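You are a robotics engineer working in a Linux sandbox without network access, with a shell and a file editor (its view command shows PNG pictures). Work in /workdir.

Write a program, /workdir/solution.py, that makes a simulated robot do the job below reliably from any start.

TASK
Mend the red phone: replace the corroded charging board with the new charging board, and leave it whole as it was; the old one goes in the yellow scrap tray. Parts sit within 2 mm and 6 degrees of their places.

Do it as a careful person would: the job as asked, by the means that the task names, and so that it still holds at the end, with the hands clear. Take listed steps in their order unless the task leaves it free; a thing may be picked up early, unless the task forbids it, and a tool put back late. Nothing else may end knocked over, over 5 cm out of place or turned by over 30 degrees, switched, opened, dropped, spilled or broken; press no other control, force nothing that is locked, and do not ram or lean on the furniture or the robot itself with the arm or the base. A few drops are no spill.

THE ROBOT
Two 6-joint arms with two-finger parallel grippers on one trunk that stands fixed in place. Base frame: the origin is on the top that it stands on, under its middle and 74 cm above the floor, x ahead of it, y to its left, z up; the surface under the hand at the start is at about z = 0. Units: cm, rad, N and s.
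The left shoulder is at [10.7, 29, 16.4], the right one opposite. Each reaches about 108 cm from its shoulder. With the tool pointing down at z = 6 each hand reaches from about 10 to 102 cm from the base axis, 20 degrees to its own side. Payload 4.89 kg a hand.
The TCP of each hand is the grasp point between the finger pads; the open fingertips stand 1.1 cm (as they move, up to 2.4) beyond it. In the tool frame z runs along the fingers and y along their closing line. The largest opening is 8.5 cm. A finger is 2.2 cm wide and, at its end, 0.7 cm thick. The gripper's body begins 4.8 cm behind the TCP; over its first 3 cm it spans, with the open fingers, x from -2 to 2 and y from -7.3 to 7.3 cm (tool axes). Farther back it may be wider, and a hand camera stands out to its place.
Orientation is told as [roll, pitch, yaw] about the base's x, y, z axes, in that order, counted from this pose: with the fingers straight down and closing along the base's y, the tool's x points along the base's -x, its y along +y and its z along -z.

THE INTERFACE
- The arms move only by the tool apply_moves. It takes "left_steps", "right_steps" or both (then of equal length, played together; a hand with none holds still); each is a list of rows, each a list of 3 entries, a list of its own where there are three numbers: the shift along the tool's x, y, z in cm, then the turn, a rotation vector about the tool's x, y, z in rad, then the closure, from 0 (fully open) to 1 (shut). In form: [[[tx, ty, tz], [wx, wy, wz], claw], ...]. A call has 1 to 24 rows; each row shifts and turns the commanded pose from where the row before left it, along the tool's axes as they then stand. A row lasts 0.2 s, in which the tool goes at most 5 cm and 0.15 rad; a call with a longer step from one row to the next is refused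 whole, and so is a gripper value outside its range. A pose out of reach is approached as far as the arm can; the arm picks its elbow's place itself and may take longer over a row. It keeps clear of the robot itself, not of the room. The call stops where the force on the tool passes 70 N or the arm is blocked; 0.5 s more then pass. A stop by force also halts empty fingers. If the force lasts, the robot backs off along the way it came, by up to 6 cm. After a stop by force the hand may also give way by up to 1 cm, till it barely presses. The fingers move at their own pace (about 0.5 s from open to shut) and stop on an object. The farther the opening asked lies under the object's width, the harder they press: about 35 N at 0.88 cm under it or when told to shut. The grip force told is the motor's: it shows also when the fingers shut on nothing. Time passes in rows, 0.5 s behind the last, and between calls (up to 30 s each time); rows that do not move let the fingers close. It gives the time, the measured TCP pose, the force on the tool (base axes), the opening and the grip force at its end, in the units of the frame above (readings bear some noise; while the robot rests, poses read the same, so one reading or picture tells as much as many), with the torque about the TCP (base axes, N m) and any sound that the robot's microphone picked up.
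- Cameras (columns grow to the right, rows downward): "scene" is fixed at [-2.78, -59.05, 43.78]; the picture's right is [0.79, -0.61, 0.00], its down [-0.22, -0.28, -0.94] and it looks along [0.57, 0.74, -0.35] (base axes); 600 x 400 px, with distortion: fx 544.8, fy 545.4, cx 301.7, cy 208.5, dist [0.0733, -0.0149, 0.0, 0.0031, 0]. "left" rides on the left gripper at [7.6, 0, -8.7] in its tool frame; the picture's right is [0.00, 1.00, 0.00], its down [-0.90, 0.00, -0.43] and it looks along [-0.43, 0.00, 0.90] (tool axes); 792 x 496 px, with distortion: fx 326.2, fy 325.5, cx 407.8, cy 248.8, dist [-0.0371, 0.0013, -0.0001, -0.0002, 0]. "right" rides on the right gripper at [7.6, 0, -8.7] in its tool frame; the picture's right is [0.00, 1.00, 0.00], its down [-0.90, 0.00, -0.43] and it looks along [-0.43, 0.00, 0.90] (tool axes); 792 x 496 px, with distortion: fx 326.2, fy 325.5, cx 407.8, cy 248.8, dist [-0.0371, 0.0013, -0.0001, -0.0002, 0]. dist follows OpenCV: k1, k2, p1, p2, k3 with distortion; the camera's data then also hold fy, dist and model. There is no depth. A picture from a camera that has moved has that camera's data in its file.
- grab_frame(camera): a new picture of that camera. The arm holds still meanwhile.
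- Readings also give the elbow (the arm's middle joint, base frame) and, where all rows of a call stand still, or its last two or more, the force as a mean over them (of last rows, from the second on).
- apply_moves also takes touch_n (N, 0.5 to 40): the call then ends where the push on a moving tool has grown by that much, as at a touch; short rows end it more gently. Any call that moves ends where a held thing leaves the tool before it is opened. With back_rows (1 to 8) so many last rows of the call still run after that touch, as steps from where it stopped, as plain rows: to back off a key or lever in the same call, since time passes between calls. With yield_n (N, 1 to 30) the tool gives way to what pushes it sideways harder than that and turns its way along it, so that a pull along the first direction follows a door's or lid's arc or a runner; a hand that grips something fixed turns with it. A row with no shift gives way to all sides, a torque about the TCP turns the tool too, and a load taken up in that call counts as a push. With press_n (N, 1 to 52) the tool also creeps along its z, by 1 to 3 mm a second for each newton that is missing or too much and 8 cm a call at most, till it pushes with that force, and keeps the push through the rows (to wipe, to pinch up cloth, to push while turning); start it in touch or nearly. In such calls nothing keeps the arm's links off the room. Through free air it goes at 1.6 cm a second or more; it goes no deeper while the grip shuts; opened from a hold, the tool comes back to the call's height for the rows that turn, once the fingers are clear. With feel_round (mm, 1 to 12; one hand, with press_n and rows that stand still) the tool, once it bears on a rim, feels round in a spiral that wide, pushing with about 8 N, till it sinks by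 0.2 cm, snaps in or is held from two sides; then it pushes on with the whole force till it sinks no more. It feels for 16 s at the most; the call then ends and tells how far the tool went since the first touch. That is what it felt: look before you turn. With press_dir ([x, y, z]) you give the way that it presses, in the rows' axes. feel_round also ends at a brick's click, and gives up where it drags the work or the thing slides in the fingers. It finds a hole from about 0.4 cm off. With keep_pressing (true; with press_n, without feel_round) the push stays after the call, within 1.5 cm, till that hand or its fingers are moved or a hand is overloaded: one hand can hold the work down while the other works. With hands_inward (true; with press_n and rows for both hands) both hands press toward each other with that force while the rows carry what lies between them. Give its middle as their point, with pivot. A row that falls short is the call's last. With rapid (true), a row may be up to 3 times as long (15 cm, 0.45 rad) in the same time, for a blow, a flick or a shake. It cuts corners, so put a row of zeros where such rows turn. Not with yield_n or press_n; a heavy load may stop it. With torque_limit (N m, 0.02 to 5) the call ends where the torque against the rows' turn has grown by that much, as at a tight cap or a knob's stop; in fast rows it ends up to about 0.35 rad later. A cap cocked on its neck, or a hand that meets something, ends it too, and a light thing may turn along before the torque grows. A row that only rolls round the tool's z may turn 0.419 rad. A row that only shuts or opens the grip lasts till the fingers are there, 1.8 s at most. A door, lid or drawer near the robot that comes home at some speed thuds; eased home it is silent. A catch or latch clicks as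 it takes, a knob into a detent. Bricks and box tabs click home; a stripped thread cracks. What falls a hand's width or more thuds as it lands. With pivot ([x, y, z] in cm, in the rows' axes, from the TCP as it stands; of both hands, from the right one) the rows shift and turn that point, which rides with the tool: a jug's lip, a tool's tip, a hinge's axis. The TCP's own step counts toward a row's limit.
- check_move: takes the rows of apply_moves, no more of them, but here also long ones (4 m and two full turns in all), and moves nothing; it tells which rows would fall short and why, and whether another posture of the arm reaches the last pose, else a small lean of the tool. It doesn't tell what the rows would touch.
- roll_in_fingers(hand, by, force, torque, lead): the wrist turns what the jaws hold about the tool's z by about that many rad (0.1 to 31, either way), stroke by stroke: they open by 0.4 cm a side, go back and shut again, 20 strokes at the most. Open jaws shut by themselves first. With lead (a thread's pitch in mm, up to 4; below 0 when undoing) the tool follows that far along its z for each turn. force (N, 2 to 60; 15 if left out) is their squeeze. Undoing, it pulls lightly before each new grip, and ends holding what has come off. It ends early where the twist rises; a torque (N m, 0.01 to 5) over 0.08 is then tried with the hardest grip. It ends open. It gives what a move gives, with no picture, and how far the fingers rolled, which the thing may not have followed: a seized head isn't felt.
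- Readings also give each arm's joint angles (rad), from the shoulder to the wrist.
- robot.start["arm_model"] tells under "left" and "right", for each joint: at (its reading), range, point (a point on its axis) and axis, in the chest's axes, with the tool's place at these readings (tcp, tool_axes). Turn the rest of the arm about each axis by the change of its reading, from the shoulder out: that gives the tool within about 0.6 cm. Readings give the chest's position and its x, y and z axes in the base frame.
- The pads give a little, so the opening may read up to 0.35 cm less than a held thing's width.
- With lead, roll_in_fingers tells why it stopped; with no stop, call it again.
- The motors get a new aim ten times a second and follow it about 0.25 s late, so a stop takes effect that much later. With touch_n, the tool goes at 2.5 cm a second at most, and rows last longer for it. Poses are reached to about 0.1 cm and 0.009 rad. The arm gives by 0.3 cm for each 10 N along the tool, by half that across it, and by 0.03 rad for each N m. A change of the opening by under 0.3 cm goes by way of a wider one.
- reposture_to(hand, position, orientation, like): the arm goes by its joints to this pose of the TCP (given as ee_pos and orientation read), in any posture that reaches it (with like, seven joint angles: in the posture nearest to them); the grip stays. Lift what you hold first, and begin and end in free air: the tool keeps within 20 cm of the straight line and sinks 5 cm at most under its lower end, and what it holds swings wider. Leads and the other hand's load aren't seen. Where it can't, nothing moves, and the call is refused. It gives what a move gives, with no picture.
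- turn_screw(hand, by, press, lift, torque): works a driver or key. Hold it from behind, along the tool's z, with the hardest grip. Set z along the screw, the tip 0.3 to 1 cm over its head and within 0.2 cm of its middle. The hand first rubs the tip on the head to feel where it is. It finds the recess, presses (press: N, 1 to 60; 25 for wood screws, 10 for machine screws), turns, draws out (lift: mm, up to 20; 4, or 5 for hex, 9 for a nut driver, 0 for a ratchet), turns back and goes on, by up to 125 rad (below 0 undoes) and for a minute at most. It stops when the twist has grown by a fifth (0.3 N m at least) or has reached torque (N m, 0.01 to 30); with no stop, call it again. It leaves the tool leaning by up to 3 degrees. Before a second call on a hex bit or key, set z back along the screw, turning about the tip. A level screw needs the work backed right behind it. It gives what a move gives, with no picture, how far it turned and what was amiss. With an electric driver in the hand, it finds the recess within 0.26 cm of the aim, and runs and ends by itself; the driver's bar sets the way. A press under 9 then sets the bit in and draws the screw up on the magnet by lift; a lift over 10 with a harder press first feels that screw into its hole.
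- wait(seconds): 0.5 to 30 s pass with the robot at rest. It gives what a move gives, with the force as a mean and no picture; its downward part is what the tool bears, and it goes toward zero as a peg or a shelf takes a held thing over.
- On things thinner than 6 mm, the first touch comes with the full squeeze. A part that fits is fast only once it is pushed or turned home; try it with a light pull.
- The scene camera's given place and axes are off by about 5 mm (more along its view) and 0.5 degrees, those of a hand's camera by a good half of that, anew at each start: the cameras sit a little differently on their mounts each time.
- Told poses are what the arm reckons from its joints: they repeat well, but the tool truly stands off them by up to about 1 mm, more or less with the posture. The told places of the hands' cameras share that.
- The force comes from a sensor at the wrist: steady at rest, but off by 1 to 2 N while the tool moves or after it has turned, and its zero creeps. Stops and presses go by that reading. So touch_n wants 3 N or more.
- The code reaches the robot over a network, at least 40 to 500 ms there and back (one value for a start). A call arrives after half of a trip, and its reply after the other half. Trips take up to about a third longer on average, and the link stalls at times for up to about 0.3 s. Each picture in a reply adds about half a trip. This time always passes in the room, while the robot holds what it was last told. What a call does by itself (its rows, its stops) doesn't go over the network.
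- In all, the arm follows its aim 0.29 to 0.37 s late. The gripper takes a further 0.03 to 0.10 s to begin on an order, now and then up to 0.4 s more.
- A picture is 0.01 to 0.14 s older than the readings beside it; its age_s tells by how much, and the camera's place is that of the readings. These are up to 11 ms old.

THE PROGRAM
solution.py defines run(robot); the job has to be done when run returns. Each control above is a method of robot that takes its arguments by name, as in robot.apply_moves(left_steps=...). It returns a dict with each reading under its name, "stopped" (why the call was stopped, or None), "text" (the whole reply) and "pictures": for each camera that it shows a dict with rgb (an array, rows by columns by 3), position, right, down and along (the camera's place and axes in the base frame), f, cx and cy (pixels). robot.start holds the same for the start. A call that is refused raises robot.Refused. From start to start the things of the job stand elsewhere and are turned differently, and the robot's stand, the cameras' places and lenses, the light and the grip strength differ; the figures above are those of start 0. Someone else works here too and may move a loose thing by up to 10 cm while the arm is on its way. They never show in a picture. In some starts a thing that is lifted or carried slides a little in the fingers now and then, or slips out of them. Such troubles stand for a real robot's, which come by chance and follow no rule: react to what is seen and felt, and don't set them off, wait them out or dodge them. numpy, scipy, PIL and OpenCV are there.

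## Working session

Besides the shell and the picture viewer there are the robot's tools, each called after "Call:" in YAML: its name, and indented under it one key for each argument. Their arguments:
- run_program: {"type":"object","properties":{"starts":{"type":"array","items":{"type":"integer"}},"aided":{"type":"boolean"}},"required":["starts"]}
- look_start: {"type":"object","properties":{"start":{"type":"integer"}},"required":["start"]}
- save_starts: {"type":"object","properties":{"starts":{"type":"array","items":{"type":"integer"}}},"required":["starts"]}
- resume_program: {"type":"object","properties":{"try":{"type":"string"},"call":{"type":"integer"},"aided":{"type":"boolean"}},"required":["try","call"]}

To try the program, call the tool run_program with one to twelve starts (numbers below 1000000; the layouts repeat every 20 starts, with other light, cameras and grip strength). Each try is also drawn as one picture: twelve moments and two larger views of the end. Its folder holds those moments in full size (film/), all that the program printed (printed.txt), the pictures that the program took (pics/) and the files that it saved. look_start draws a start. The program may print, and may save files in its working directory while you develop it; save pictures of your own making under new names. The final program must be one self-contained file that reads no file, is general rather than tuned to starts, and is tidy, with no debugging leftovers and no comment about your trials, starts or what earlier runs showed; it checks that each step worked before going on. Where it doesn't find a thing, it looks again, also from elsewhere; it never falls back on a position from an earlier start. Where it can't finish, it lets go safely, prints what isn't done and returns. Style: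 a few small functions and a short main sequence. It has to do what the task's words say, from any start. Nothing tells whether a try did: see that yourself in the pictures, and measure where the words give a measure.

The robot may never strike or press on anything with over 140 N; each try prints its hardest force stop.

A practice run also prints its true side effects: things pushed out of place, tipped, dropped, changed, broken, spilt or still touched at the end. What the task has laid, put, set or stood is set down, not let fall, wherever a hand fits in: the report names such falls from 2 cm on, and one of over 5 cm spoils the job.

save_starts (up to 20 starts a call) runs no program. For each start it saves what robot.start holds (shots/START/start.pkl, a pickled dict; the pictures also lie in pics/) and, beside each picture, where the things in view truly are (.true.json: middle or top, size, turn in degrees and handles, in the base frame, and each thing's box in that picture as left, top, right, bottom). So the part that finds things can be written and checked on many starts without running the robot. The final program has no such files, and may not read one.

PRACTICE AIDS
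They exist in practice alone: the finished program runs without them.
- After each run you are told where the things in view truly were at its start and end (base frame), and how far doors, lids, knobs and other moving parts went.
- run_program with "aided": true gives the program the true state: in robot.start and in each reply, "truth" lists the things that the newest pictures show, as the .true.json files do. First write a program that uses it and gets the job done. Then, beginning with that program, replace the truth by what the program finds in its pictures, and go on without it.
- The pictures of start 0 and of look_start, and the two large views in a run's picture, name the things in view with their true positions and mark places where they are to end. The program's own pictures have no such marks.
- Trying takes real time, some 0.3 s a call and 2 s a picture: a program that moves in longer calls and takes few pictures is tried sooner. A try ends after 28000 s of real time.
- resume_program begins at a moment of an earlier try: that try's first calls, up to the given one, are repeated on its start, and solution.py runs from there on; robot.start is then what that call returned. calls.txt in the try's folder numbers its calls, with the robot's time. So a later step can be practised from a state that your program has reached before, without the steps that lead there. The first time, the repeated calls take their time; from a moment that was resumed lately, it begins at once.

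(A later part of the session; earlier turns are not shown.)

View /workdir/dev/scenes0.png

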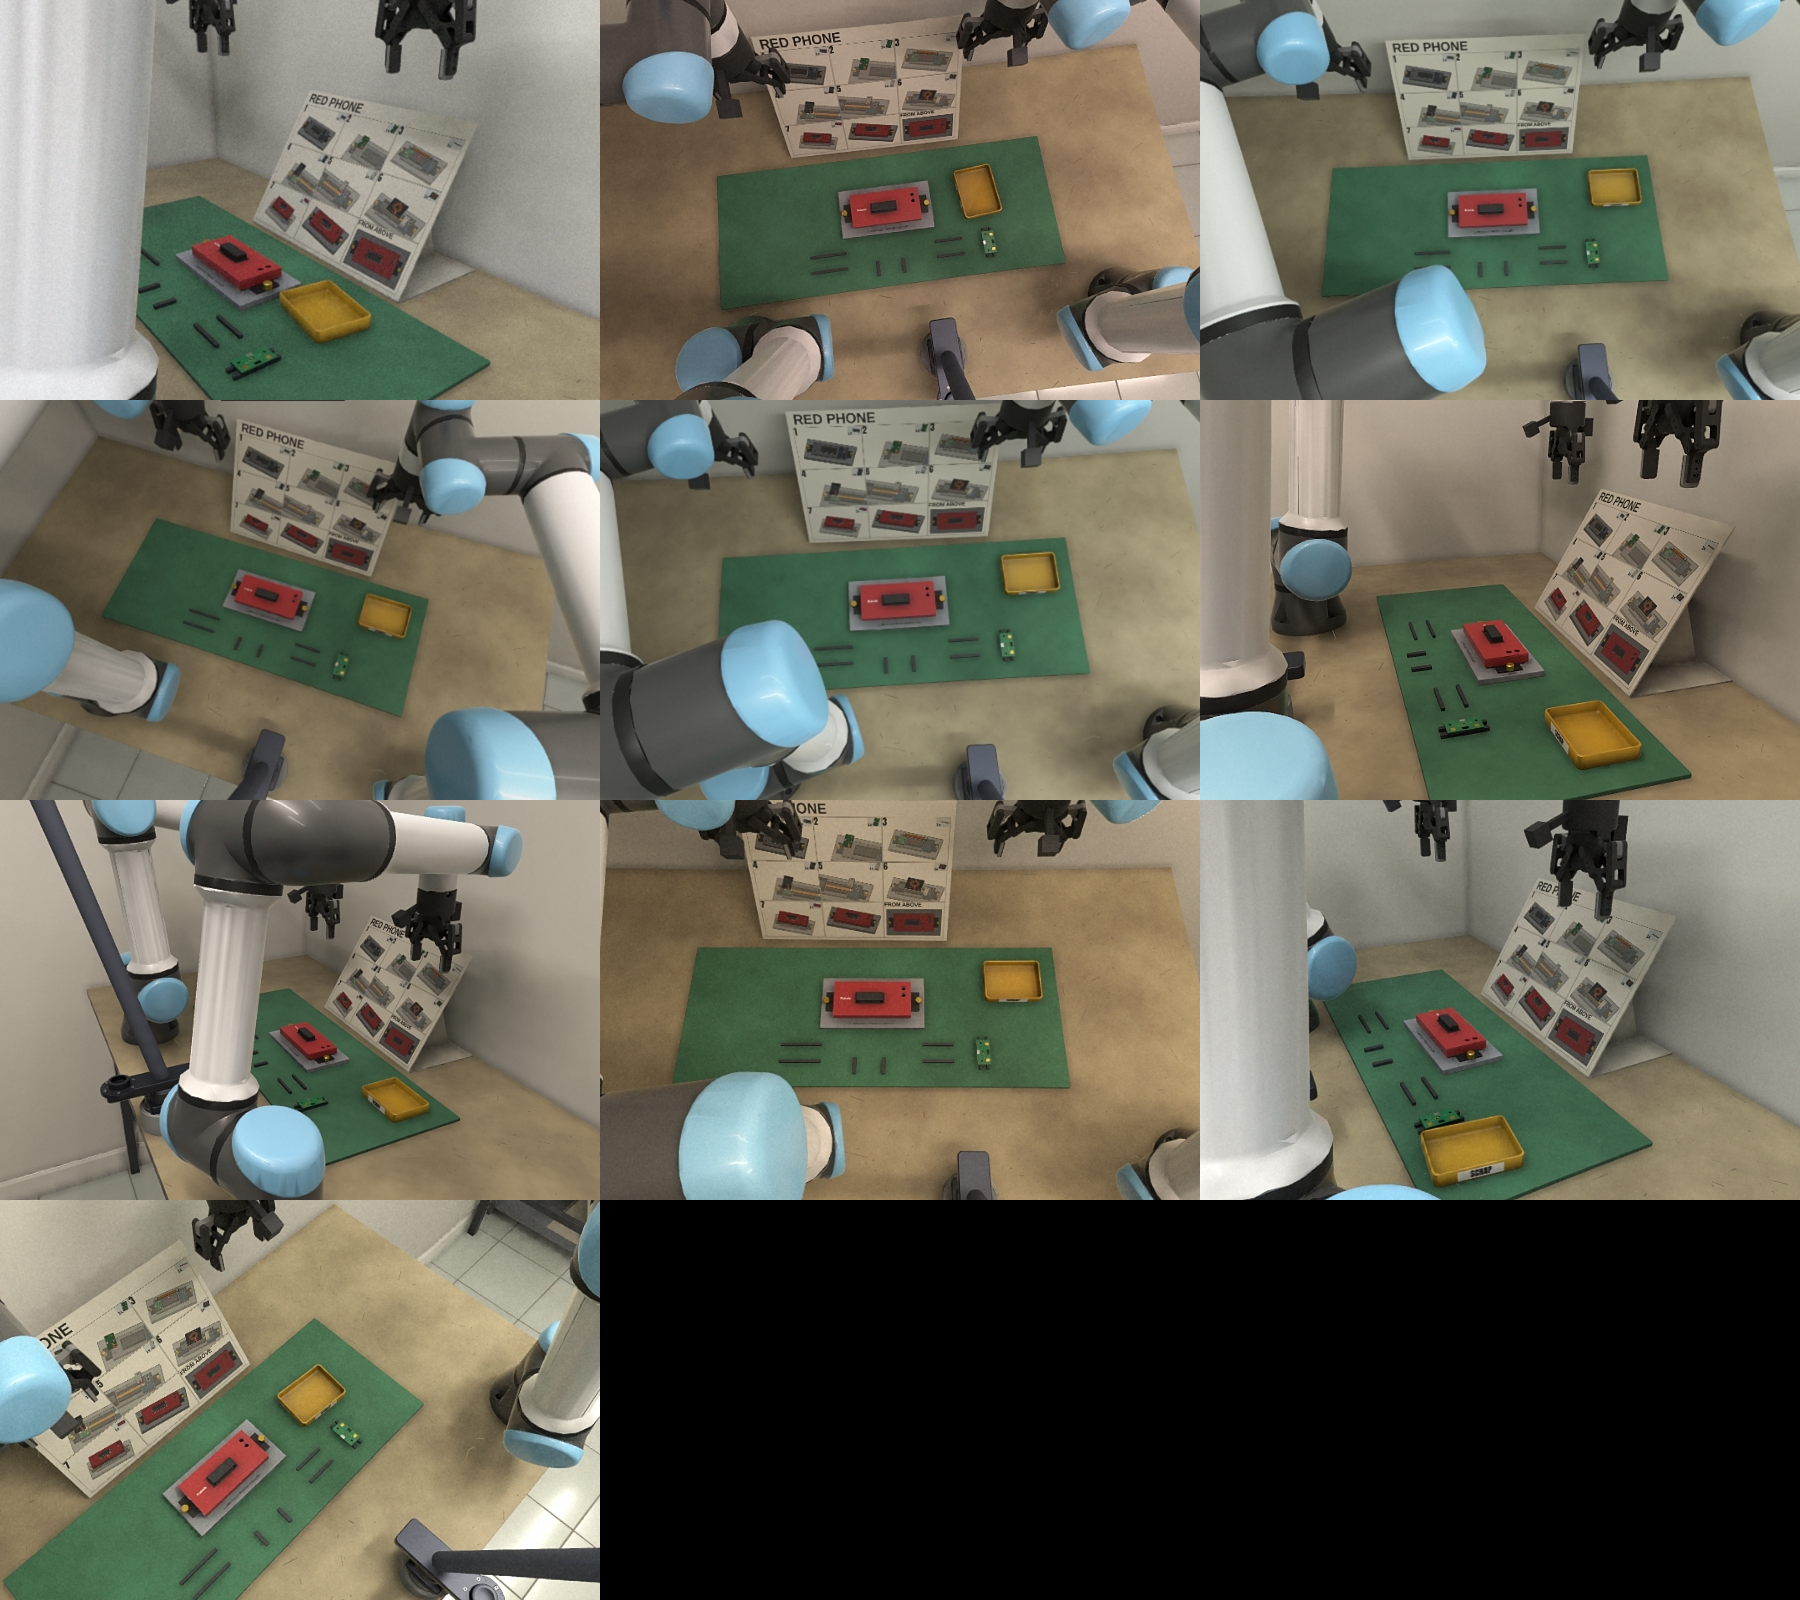

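View /workdir/dev/scenes1.png

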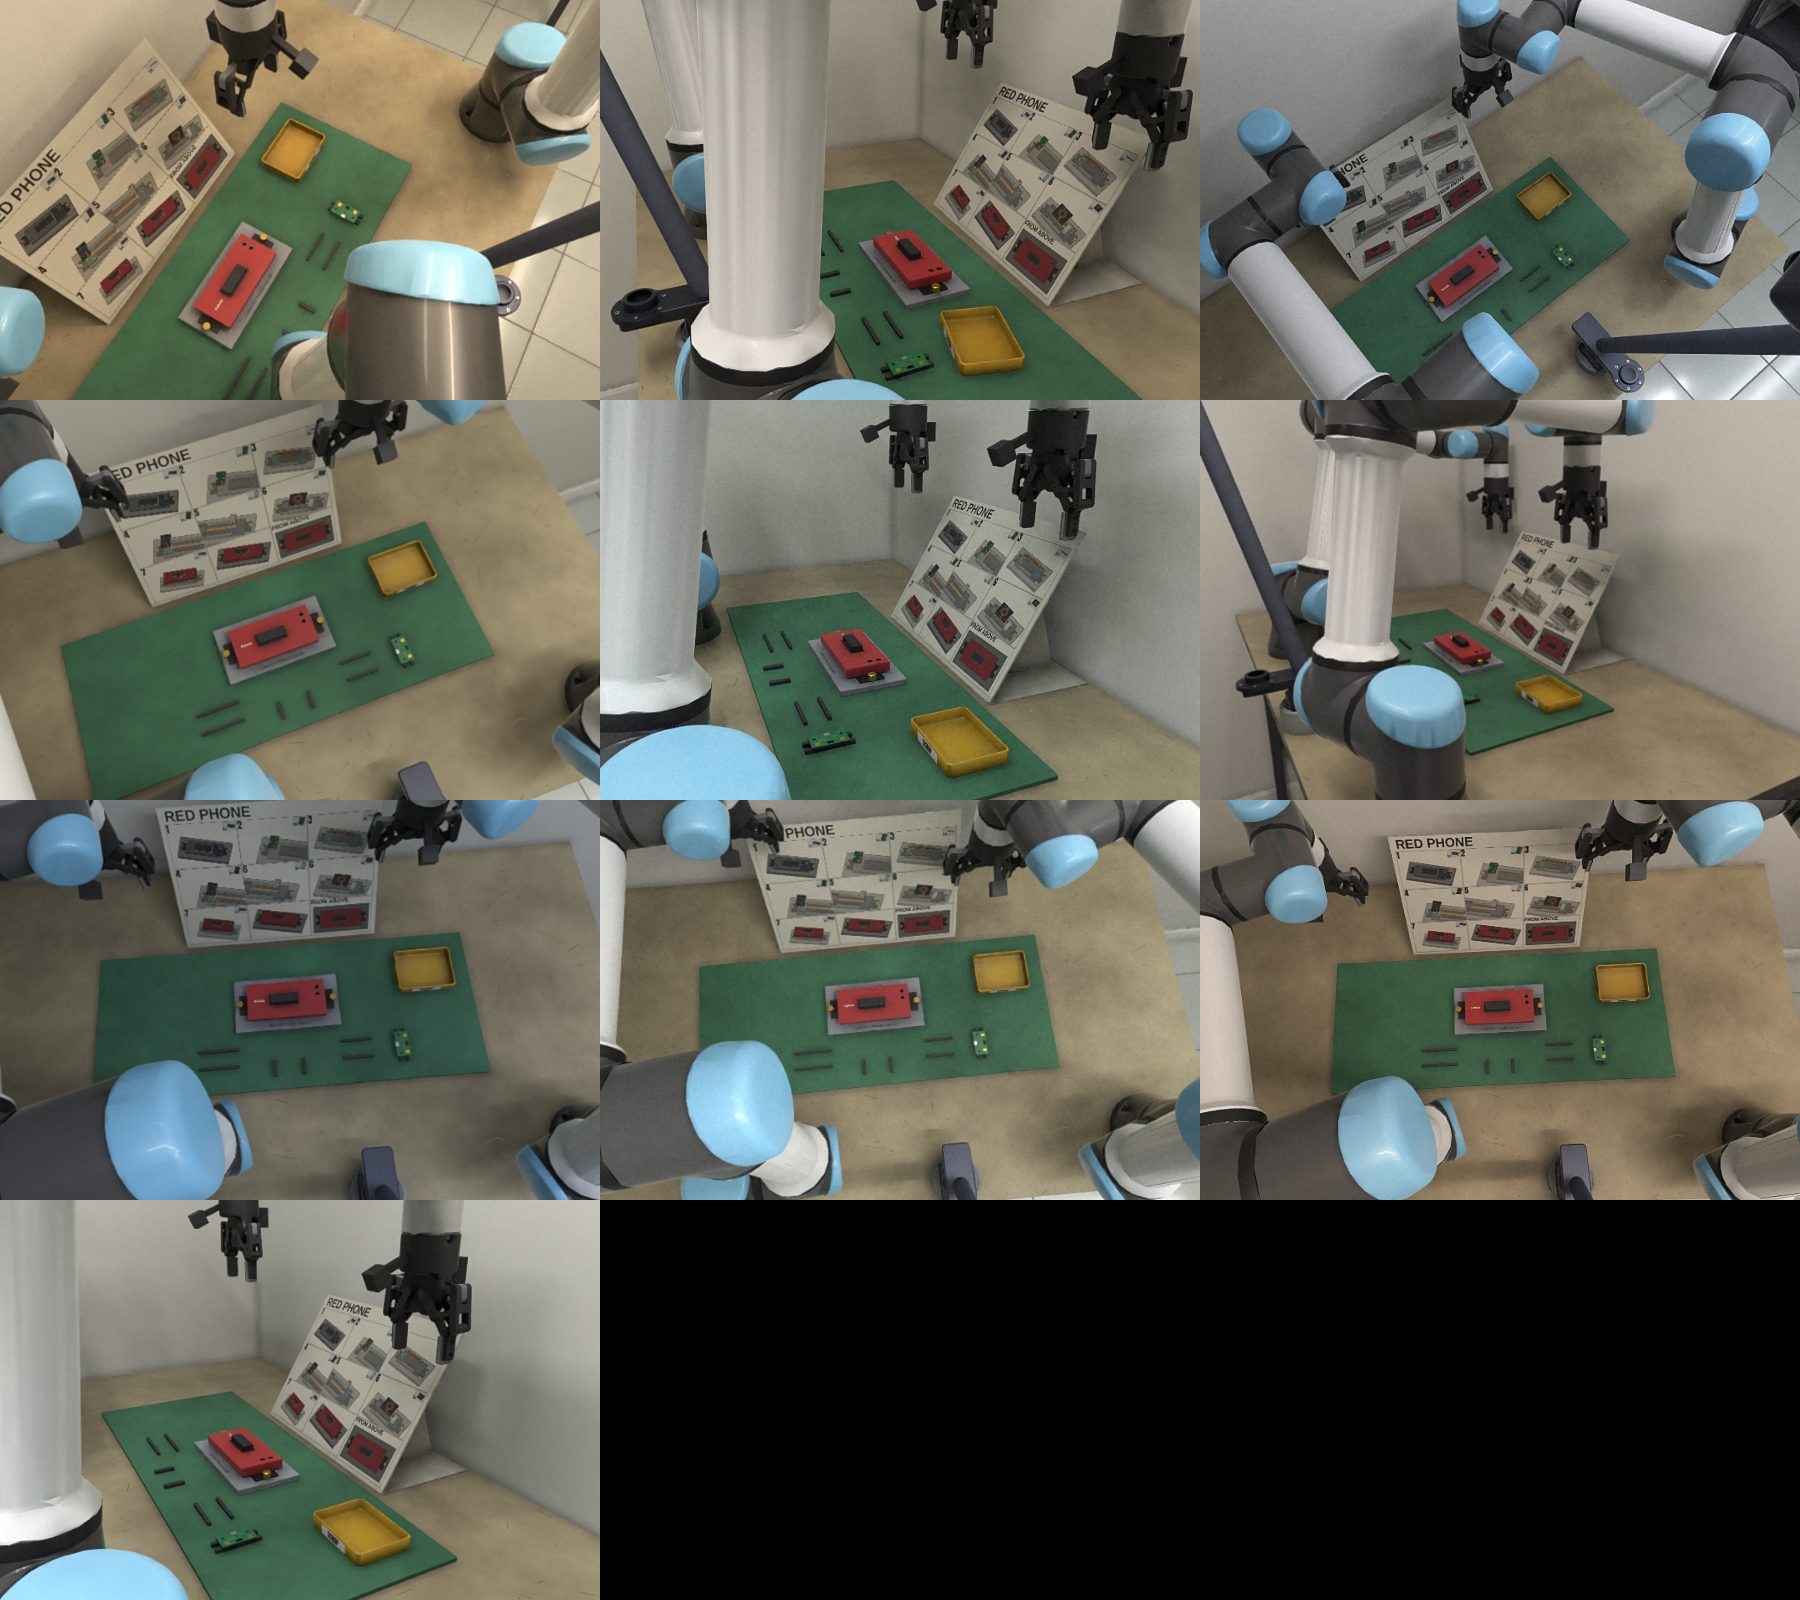

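```bash
cd /workdir; cat > dev/lib.py <<'EOF'
import numpy as np, cv2, pickle, json
from scipy.spatial.transform import Rotation as Rot
R0 = np.diag([-1.0, 1.0, -1.0])
def rot(roll=0, pitch=0, yaw=0):
    return Rot.from_euler('xyz', [roll, pitch, yaw]).as_matrix() @ R0
class Arm:
    def __init__(s, robot, side):
        s.robot, s.side, s.claw = robot, side, 0.0
        s.last = robot.start
    def pose(s):
        return np.array(s.last[s.side+'_ee_pos']), rot(*s.last[s.side+'_orientation'])
    def gap(s): return s.last[s.side+'_finger_gap']
    def force(s): return np.array(s.last[s.side+'_wrist_force'])
    def rows(s, rows, **kw):
        s.last = s.robot.apply_moves(**{s.side+'_steps': rows}, **kw)
        return s.last
    def go(s, p, R=None, claw=None, step=3.0, turn=0.12, **kw):
        p0, Ra = s.pose()
        if R is None: R = Ra
        if claw is not None: s.claw = claw
        p = np.array(p, float)
        w = Rot.from_matrix(Ra.T @ R).as_rotvec()
        n = int(max(1, np.ceil(np.linalg.norm(p-p0)/step), np.ceil(np.linalg.norm(w)/turn)))
        rows = []
        for i in range(n):
            Ri = Ra @ Rot.from_rotvec(w*i/n).as_matrix()
            rows.append([(Ri.T @ (p-p0)/n).tolist(), (w/n).tolist(), s.claw])
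        for i in range(0, n, 24):
            r = s.rows(rows[i:i+24], **kw)
            if r['stopped']: break
        return r
    def grip(s, claw):
        s.claw = claw
        return s.rows([[[0,0,0],[0,0,0],claw]])
    def shot(s, name):
        r = s.robot.grab_frame(camera=s.side)
        pic = r['pictures'][s.side]
        pickle.dump({'pic':pic,'read':{k:v for k,v in r.items() if k!='pictures'},'last':{k:v for k,v in s.last.items() if k!='pictures'}}, open(name+'.pkl','wb'))
        return pic
    def say(s, tag):
        l=s.last; d=s.side
        print(tag, 't',l['t'], l[d+'_ee_pos'], l[d+'_orientation'], 'F',l[d+'_wrist_force'], 'T',l[d+'_ft_torque'], 'gap',l[d+'_finger_gap'], 'gf',l[d+'_gripper_force'], 'stop:',l['stopped'], {k:v for k,v in l.items() if 'sound' in k or 'heard' in k})
CAM = np.array([7.6,0,-8.7])
def truth(r):
    return {t['name']:t for t in r.get('truth',[])}
EOF
cat > dev/e1.py <<'EOF'
def run(robot):
    print(robot.start.get('truth'))
    a = Arm(robot,'right')
    r=a.go([40,-8,30], rot(), claw=0.0); print(r['text']); print(r.keys(), r['pictures'].keys())
    R = rot(0,-0.55,0)
    # leaflet views
    n=np.array([-0.87,0,0.5])
    k=0
    for y in [0, 12, 24]:
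        for (cx,cz) in [(64,17),(58,7)]:
            cam = np.array([cx,y,cz])+n*19 + np.array([0,0,3])
            a.go(cam - R@CAM, R); a.say('leaf'); a.shot(f'leaf{k}'); k+=1
    a.go([40,13.5,22], rot(0,0.445,0)); a.shot('top0'); a.say('top')
    a.go([32,13.5,14], rot(0,0.445,0)); a.shot('top1'); a.say('top')
    a.go([30,13.5,12], rot(0,0,0)); a.shot('top2'); a.say('top')
    a.go([28,-9.5,8], rot(0,0,0)); a.shot('new0'); a.say('new')
    r=a.go([33,-9.5,6], rot(0,0,0)); a.shot('new1'); a.say('new')
    print(r['text']); print(r.get('truth'))
EOF
cat dev/lib.py dev/e1.py > solution.py
```

```text
(no output)
```

Call:
run_program:
  starts: [0]
  aided: true

```text
start 0: the program ran to its end; ended at 25 s after 23 calls; force stops 0; side effects: none; picture: runs/003_start0/film.png
truly, at the start (base frame, cm): new charging board middle [27.8, -9.5, 1.7], turned -90.0 degrees; red back shell middle [38.8, 13.5, 3.9], turned -90.0 degrees; fix scrap top [42.2, -5.8, 1.2], turned 80.0 degrees; phone repair leaflet middle [64.2, 11.9, 13.3], turned -90.0 degrees; yellow scrap tray middle [42.2, -5.8, 1.9], turned 80.0 degrees; clamped phone middle [38.8, 13.5, 2.3], turned -90.0 degrees
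truly, at the end (base frame, cm): new charging board middle [27.8, -9.5, 1.7], turned -90.0 degrees; silver connector cover middle [38.8, 8.8, 3.6], turned -90.0 degrees; red back shell middle [38.8, 13.5, 3.9], turned -90.0 degrees; fix scrap top [42.2, -5.8, 1.2], turned 80.0 degrees; yellow scrap tray middle [42.2, -5.8, 1.9], turned 80.0 degrees; green repair board middle [36.8, 13.5, 0.8], turned -90.0 degrees; clamped phone middle [38.8, 13.5, 2.3], turned -90.0 degrees; phone repair leaflet middle [64.2, 11.9, 13.3], turned -90.0 degrees
 -0.001] F [-0.6, 2.4, 0.6] T [-0.28, -0.03, -0.19] gap 8.53 gf 0.0 stop: None {}
leaf t 14.2 [52.5, 24.03, 16.03] [0.002, -0.552, 0.0] F [-0.7, 2.9, 1.0] T [-0.33, 0.0, -0.21] gap 8.53 gf 0.1 stop: None {}
top t 17.0 [40.01, 13.59, 22.11] [0.003, 0.441, -0.002] F [0.9, -2.1, 0.4] T [0.28, 0.13, -0.1] gap 8.53 gf 0.0 stop: None {}
top t 18.8 [31.89, 13.36, 13.95] [-0.004, 0.448, 0.0] F [0.5, -2.1, 1.2] T [0.25, 0.04, -0.09] gap 8.53 gf 0.0 stop: None {}
top t 20.7 [30.11, 13.57, 12.07] [0.004, 0.0, 0.002] F [0.8, 0.1, 0.2] T [-0.03, 0.13, 0.03] gap 8.53 gf 0.0 stop: None {}
new t 23.3 [27.92, -9.56, 8.0] [0.0, -0.002, 0.002] F [0.9, 0.9, 0.0] T [-0.14, 0.14, 0.01] gap 8.53 gf 0.0 stop: None {}
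new t 24.8 [32.99, -9.48, 6.04] [-0.003, 0.007, 0.002] F [-0.2, 0.0, 0.1] T [0.0, -0.02, 0.01] gap 8.53 gf 0.0 stop: None {}
t: 24.8
left_ee_pos: [53.93, 45.27, 34.81]
left_orientation: [0.0, -0.002, 0.0]
left_wrist_force: [-0.1, 0.0, -0.2]
left_ft_torque: [0.0, -0.02, -0.01]
left_finger_gap: 8.53
left_gripper_force: 0.0
left_joint angles: [-0.351, -0.073, 0.0, 1.639, 1.567, 1.571, -0.351]
left_elbow: [3.28, 40.29, 58.81]
right_ee_pos: [32.99, -9.48, 6.04]
right_orientation: [-0.003, 0.007, 0.002]
right_wrist_force: [-0.2, 0.0, 0.1]
right_ft_torque: [0.0, -0.02, 0.01]
right_finger_gap: 8.53
right_gripper_force: 0.0
right_joint angles: [0.555, 0.079, 0.0, 2.306, 2.375, 1.571, 0.555]
right_elbow: [8.4, -39.72, 58.79]
right joints allow a turn about the tool's z of: [2.443, -3.491]
chest position: [0.0, 0.01, 16.39]
chest axes: [[1.0, 0.0, 0.0], [0.0, 1.0, 0.0], [0.0, 0.0, 1.0]]
[{'name': 'new charging board', 'centre': [27.8, -9.5, 1.7], 'size': [2.8, 5.2, 0.4], 'yaw': -90.0, 'tilt': 0, 'foot_top_z': [1.5, 1.9]}, {'name': 'red back shell', 'centre': [38.8, 13.5, 3.9], 'size': [16.2, 7.8, 2.9], 'yaw': -90.0, 'tilt': 0, 'foot_top_z': [2.5, 5.4]}, {'name': 'fix scrap', 'top': [42.2, -5.8, 1.2], 'size': [11.4, 8.4], 'yaw': 80.0}, {'name': 'yellow scrap tray', 'centre': [42.2, -5.8, 1.9], 'size': [12.0, 9.0, 2.2], 'yaw': 80.0, 'tilt': 0, 'foot_top_z': [0.8, 3.0]}, {'name': 'green repair board', 'centre': [36.8, 13.5, 0.8], 'size': [80.0, 32.0, 1.5], 'yaw': -90.0, 'tilt': 0, 'foot_top_z': [0.0, 1.5]}, {'name': 'clamped phone', 'centre': [38.8, 13.5, 2.3], 'size': [22.0, 11.6, 3.0], 'yaw': -90.0, 'tilt': 0, 'foot_top_z': [0.8, 3.8]}, {'name': 'phone repair leaflet', 'centre': [64.2, 11.9, 13.3], 'size': [42.0, 19.3, 26.5], 'yaw': -90.0, 'tilt': 0, 'foot_top_z': [0.0, 26.5]}]
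```

```bash
cd /workdir; ls -R runs/003_start0; cat runs/003_start0/printed.txt | cut -c1-400; cat runs/003_start0/calls.txt | cut -c1-200
```

```text
runs/003_start0:
calls.txt
film
film.png
leaf0.pkl
leaf1.pkl
leaf2.pkl
leaf3.pkl
leaf4.pkl
leaf5.pkl
new0.pkl
new1.pkl
pics
printed.txt
solution.py
top0.pkl
top1.pkl
top2.pkl

runs/003_start0/film:
00_0s.png
01_0s.png
02_6s.png
03_6s.png
04_12s.png
05_12s.png
06_19s.png
07_19s.png
08_25s.png
09_25s.png
10_25s.png
11_25s.png

runs/003_start0/pics:
000_left.json
000_left.png
000_right.json
000_right.png
000_scene.json
000_scene.png
003_right.json
003_right.png
006_right.json
006_right.png
008_right.json
008_right.png
010_right.json
010_right.png
013_right.json
013_right.png
015_right.json
015_right.png
017_right.json
017_right.png
020_right.json
020_right.png
022_right.json
022_right.png
024_right.json
024_right.png
027_right.json
027_right.png
[{'name': 'new charging board', 'centre': [27.8, -9.5, 1.7], 'size': [2.8, 5.2, 0.4], 'yaw': -90.0, 'tilt': 0, 'foot_top_z': [1.5, 1.9]}, {'name': 'red back shell', 'centre': [38.8, 13.5, 3.9], 'size': [16.2, 7.8, 2.9], 'yaw': -90.0, 'tilt': 0, 'foot_top_z': [2.5, 5.4]}, {'name': 'fix scrap', 'top': [42.2, -5.8, 1.2], 'size': [11.4, 8.4], 'yaw': 80.0}, {'name': 'phone repair leaflet', 'centre': [6
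t: 1.9
left_ee_pos: [53.93, 45.26, 34.8]
left_orientation: [0.0, -0.002, 0.0]
left_wrist_force: [0.0, 0.0, -0.2]
left_ft_torque: [-0.01, 0.0, -0.02]
left_finger_gap: 8.53
left_gripper_force: 0.0
left_joint angles: [-0.351, -0.073, 0.0, 1.639, 1.567, 1.571, -0.351]
left_elbow: [3.28, 40.29, 58.81]
right_ee_pos: [39.92, -8.0, 30.05]
right_orientation: [0.0, -0.002, -0.002]
right_wrist_force: [0.0, 0.2, 0.3]
right_ft_torque: [-0.02, 0.03, 0.01]
right_finger_gap: 8.53
right_gripper_force: 0.1
right_joint angles: [0.504, -0.066, 0.0, 1.754, 1.689, 1.573, 0.504]
right_elbow: [3.22, -42.81, 58.79]
right joints allow a turn about the tool's z of: [2.443, -3.491]
chest position: [0.0, 0.01, 16.39]
chest axes: [[1.0, -0.0001, 0.0], [0.0001, 1.0, 0.0], [0.0, 0.0, 1.0]]
dict_keys(['stopped', 'text', 't', 'left_ee_pos', 'left_orientation', 'left_wrist_force', 'left_ft_torque', 'left_finger_gap', 'left_gripper_force', 'left_joint angles', 'left_elbow', 'right_ee_pos', 'right_orientation', 'right_wrist_force', 'right_ft_torque', 'right_finger_gap', 'right_gripper_force', 'right_joint angles', 'right_elbow', "right joints allow a turn about the tool's z of", 'chest p
leaf t 4.1 [58.5, 0.06, 26.06] [-0.005, -0.545, 0.003] F [-0.8, 1.7, 0.7] T [-0.21, -0.07, -0.13] gap 8.53 gf 0.0 stop: None {}
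leaf t 6.0 [52.52, 0.01, 15.95] [0.005, -0.553, 0.0] F [-0.7, 2.4, 0.8] T [-0.28, -0.03, -0.18] gap 8.53 gf 0.0 stop: None {}
leaf t 8.2 [58.51, 12.02, 26.08] [-0.002, -0.548, 0.0] F [-0.7, 2.2, 0.6] T [-0.26, -0.06, -0.17] gap 8.53 gf 0.1 stop: None {}
leaf t 10.1 [52.51, 11.98, 16.0] [0.002, -0.552, 0.0] F [-0.4, 2.7, 0.8] T [-0.31, 0.02, -0.2] gap 8.53 gf 0.1 stop: None {}
leaf t 12.3 [58.56, 23.97, 26.07] [-0.002, -0.548, -0.001] F [-0.6, 2.4, 0.6] T [-0.28, -0.03, -0.19] gap 8.53 gf 0.0 stop: None {}
leaf t 14.2 [52.5, 24.03, 16.03] [0.002, -0.552, 0.0] F [-0.7, 2.9, 1.0] T [-0.33, 0.0, -0.21] gap 8.53 gf 0.1 stop: None {}
top t 17.0 [40.01, 13.59, 22.11] [0.003, 0.441, -0.002] F [0.9, -2.1, 0.4] T [0.28, 0.13, -0.1] gap 8.53 gf 0.0 stop: None {}
top t 18.8 [31.89, 13.36, 13.95] [-0.004, 0.448, 0.0] F [0.5, -2.1, 1.2] T [0.25, 0.04, -0.09] gap 8.53 gf 0.0 stop: None {}
top t 20.7 [30.11, 13.57, 12.07] [0.004, 0.0, 0.002] F [0.8, 0.1, 0.2] T [-0.03, 0.13, 0.03] gap 8.53 gf 0.0 stop: None {}
new t 23.3 [27.92, -9.56, 8.0] [0.0, -0.002, 0.002] F [0.9, 0.9, 0.0] T [-0.14, 0.14, 0.01] gap 8.53 gf 0.0 stop: None {}
new t 24.8 [32.99, -9.48, 6.04] [-0.003, 0.007, 0.002] F [-0.2, 0.0, 0.1] T [0.0, -0.02, 0.01] gap 8.53 gf 0.0 stop: None {}
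t: 24.8
left_ee_pos: [53.93, 45.27, 34.81]
left_orientation: [0.0, -0.002, 0.0]
left_wrist_force: [-0.1, 0.0, -0.2]
left_ft_torque: [0.0, -0.02, -0.01]
left_finger_gap: 8.53
left_gripper_force: 0.0
left_joint angles: [-0.351, -0.073, 0.0, 1.639, 1.567, 1.571, -0.351]
left_elbow: [3.28, 40.29, 58.81]
right_ee_pos: [32.99, -9.48, 6.04]
right_orientation: [-0.003, 0.007, 0.002]
right_wrist_force: [-0.2, 0.0, 0.1]
right_ft_torque: [0.0, -0.02, 0.01]
right_finger_gap: 8.53
right_gripper_force: 0.0
right_joint angles: [0.555, 0.079, 0.0, 2.306, 2.375, 1.571, 0.555]
right_elbow: [8.4, -39.72, 58.79]
right joints allow a turn about the tool's z of: [2.443, -3.491]
chest position: [0.0, 0.01, 16.39]
chest axes: [[1.0, 0.0, 0.0], [0.0, 1.0, 0.0], [0.0, 0.0, 1.0]]
[{'name': 'new charging board', 'centre': [27.8, -9.5, 1.7], 'size': [2.8, 5.2, 0.4], 'yaw': -90.0, 'tilt': 0, 'foot_top_z': [1.5, 1.9]}, {'name': 'red back shell', 'centre': [38.8, 13.5, 3.9], 'size': [16.2, 7.8, 2.9], 'yaw': -90.0, 'tilt': 0, 'foot_top_z': [2.5, 5.4]}, {'name': 'fix scrap', 'top': [42.2, -5.8, 1.2], 'size': [11.4, 8.4], 'yaw': 80.0}, {'name': 'yellow scrap tray', 'centre': [42.2
1 1.9 s apply_moves
2 4.1 s apply_moves
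3 4.3 s grab_frame
4 6.0 s apply_moves
5 6.2 s grab_frame
6 8.2 s apply_moves
7 8.4 s grab_frame
8 10.1 s apply_moves
9 10.2 s grab_frame
10 12.3 s apply_moves
11 12.5 s grab_frame
12 14.2 s apply_moves
13 14.3 s grab_frame
14 17.0 s apply_moves
15 17.2 s grab_frame
16 18.8 s apply_moves
17 19.0 s grab_frame
18 20.7 s apply_moves
19 20.8 s grab_frame
20 23.3 s apply_moves
21 23.5 s grab_frame
22 24.8 s apply_moves
23 24.9 s grab_frame
```

View /workdir/runs/003_start0/film.png

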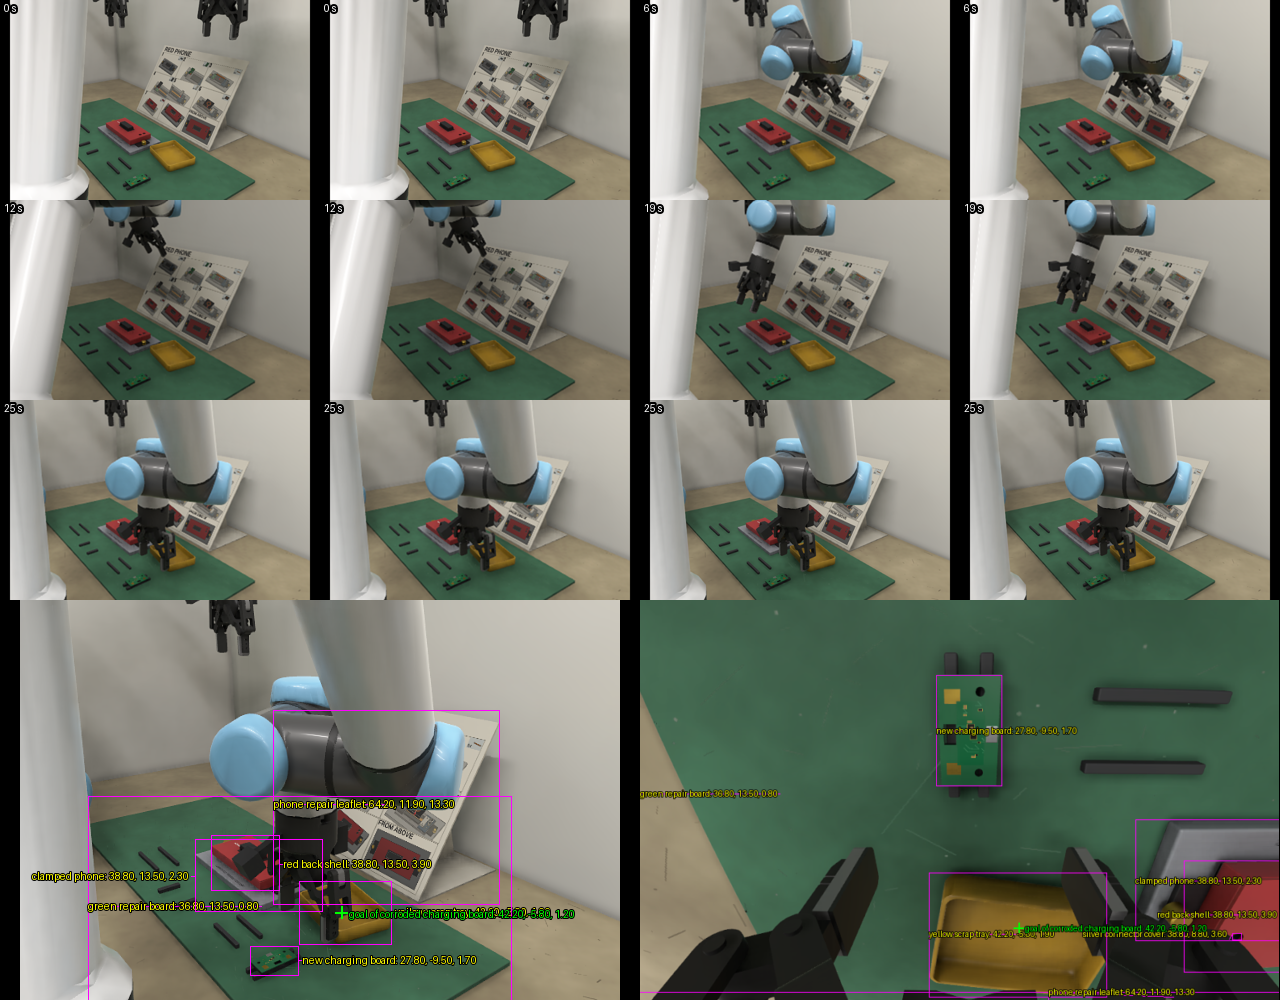

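```bash
cd /workdir; python3 -c "
import pickle,cv2,numpy as np
for k in range(6):
    p=pickle.load(open(f'runs/003_start0/leaf{k}.pkl','rb'))['pic']['rgb']
    cv2.imwrite(f'dev/leaf{k}.png',cv2.resize(p[::-1,::-1,::-1],None,fx=2,fy=2,interpolation=cv2.INTER_CUBIC))
for k in ['top0','top1','top2','new0','new1']:
    p=pickle.load(open(f'runs/003_start0/{k}.pkl','rb'))['pic']['rgb']
    cv2.imwrite(f'dev/{k}.png',cv2.resize(p[::-1,::-1,::-1],None,fx=2,fy=2,interpolation=cv2.INTER_CUBIC))
"
```

```text
(no output)
```

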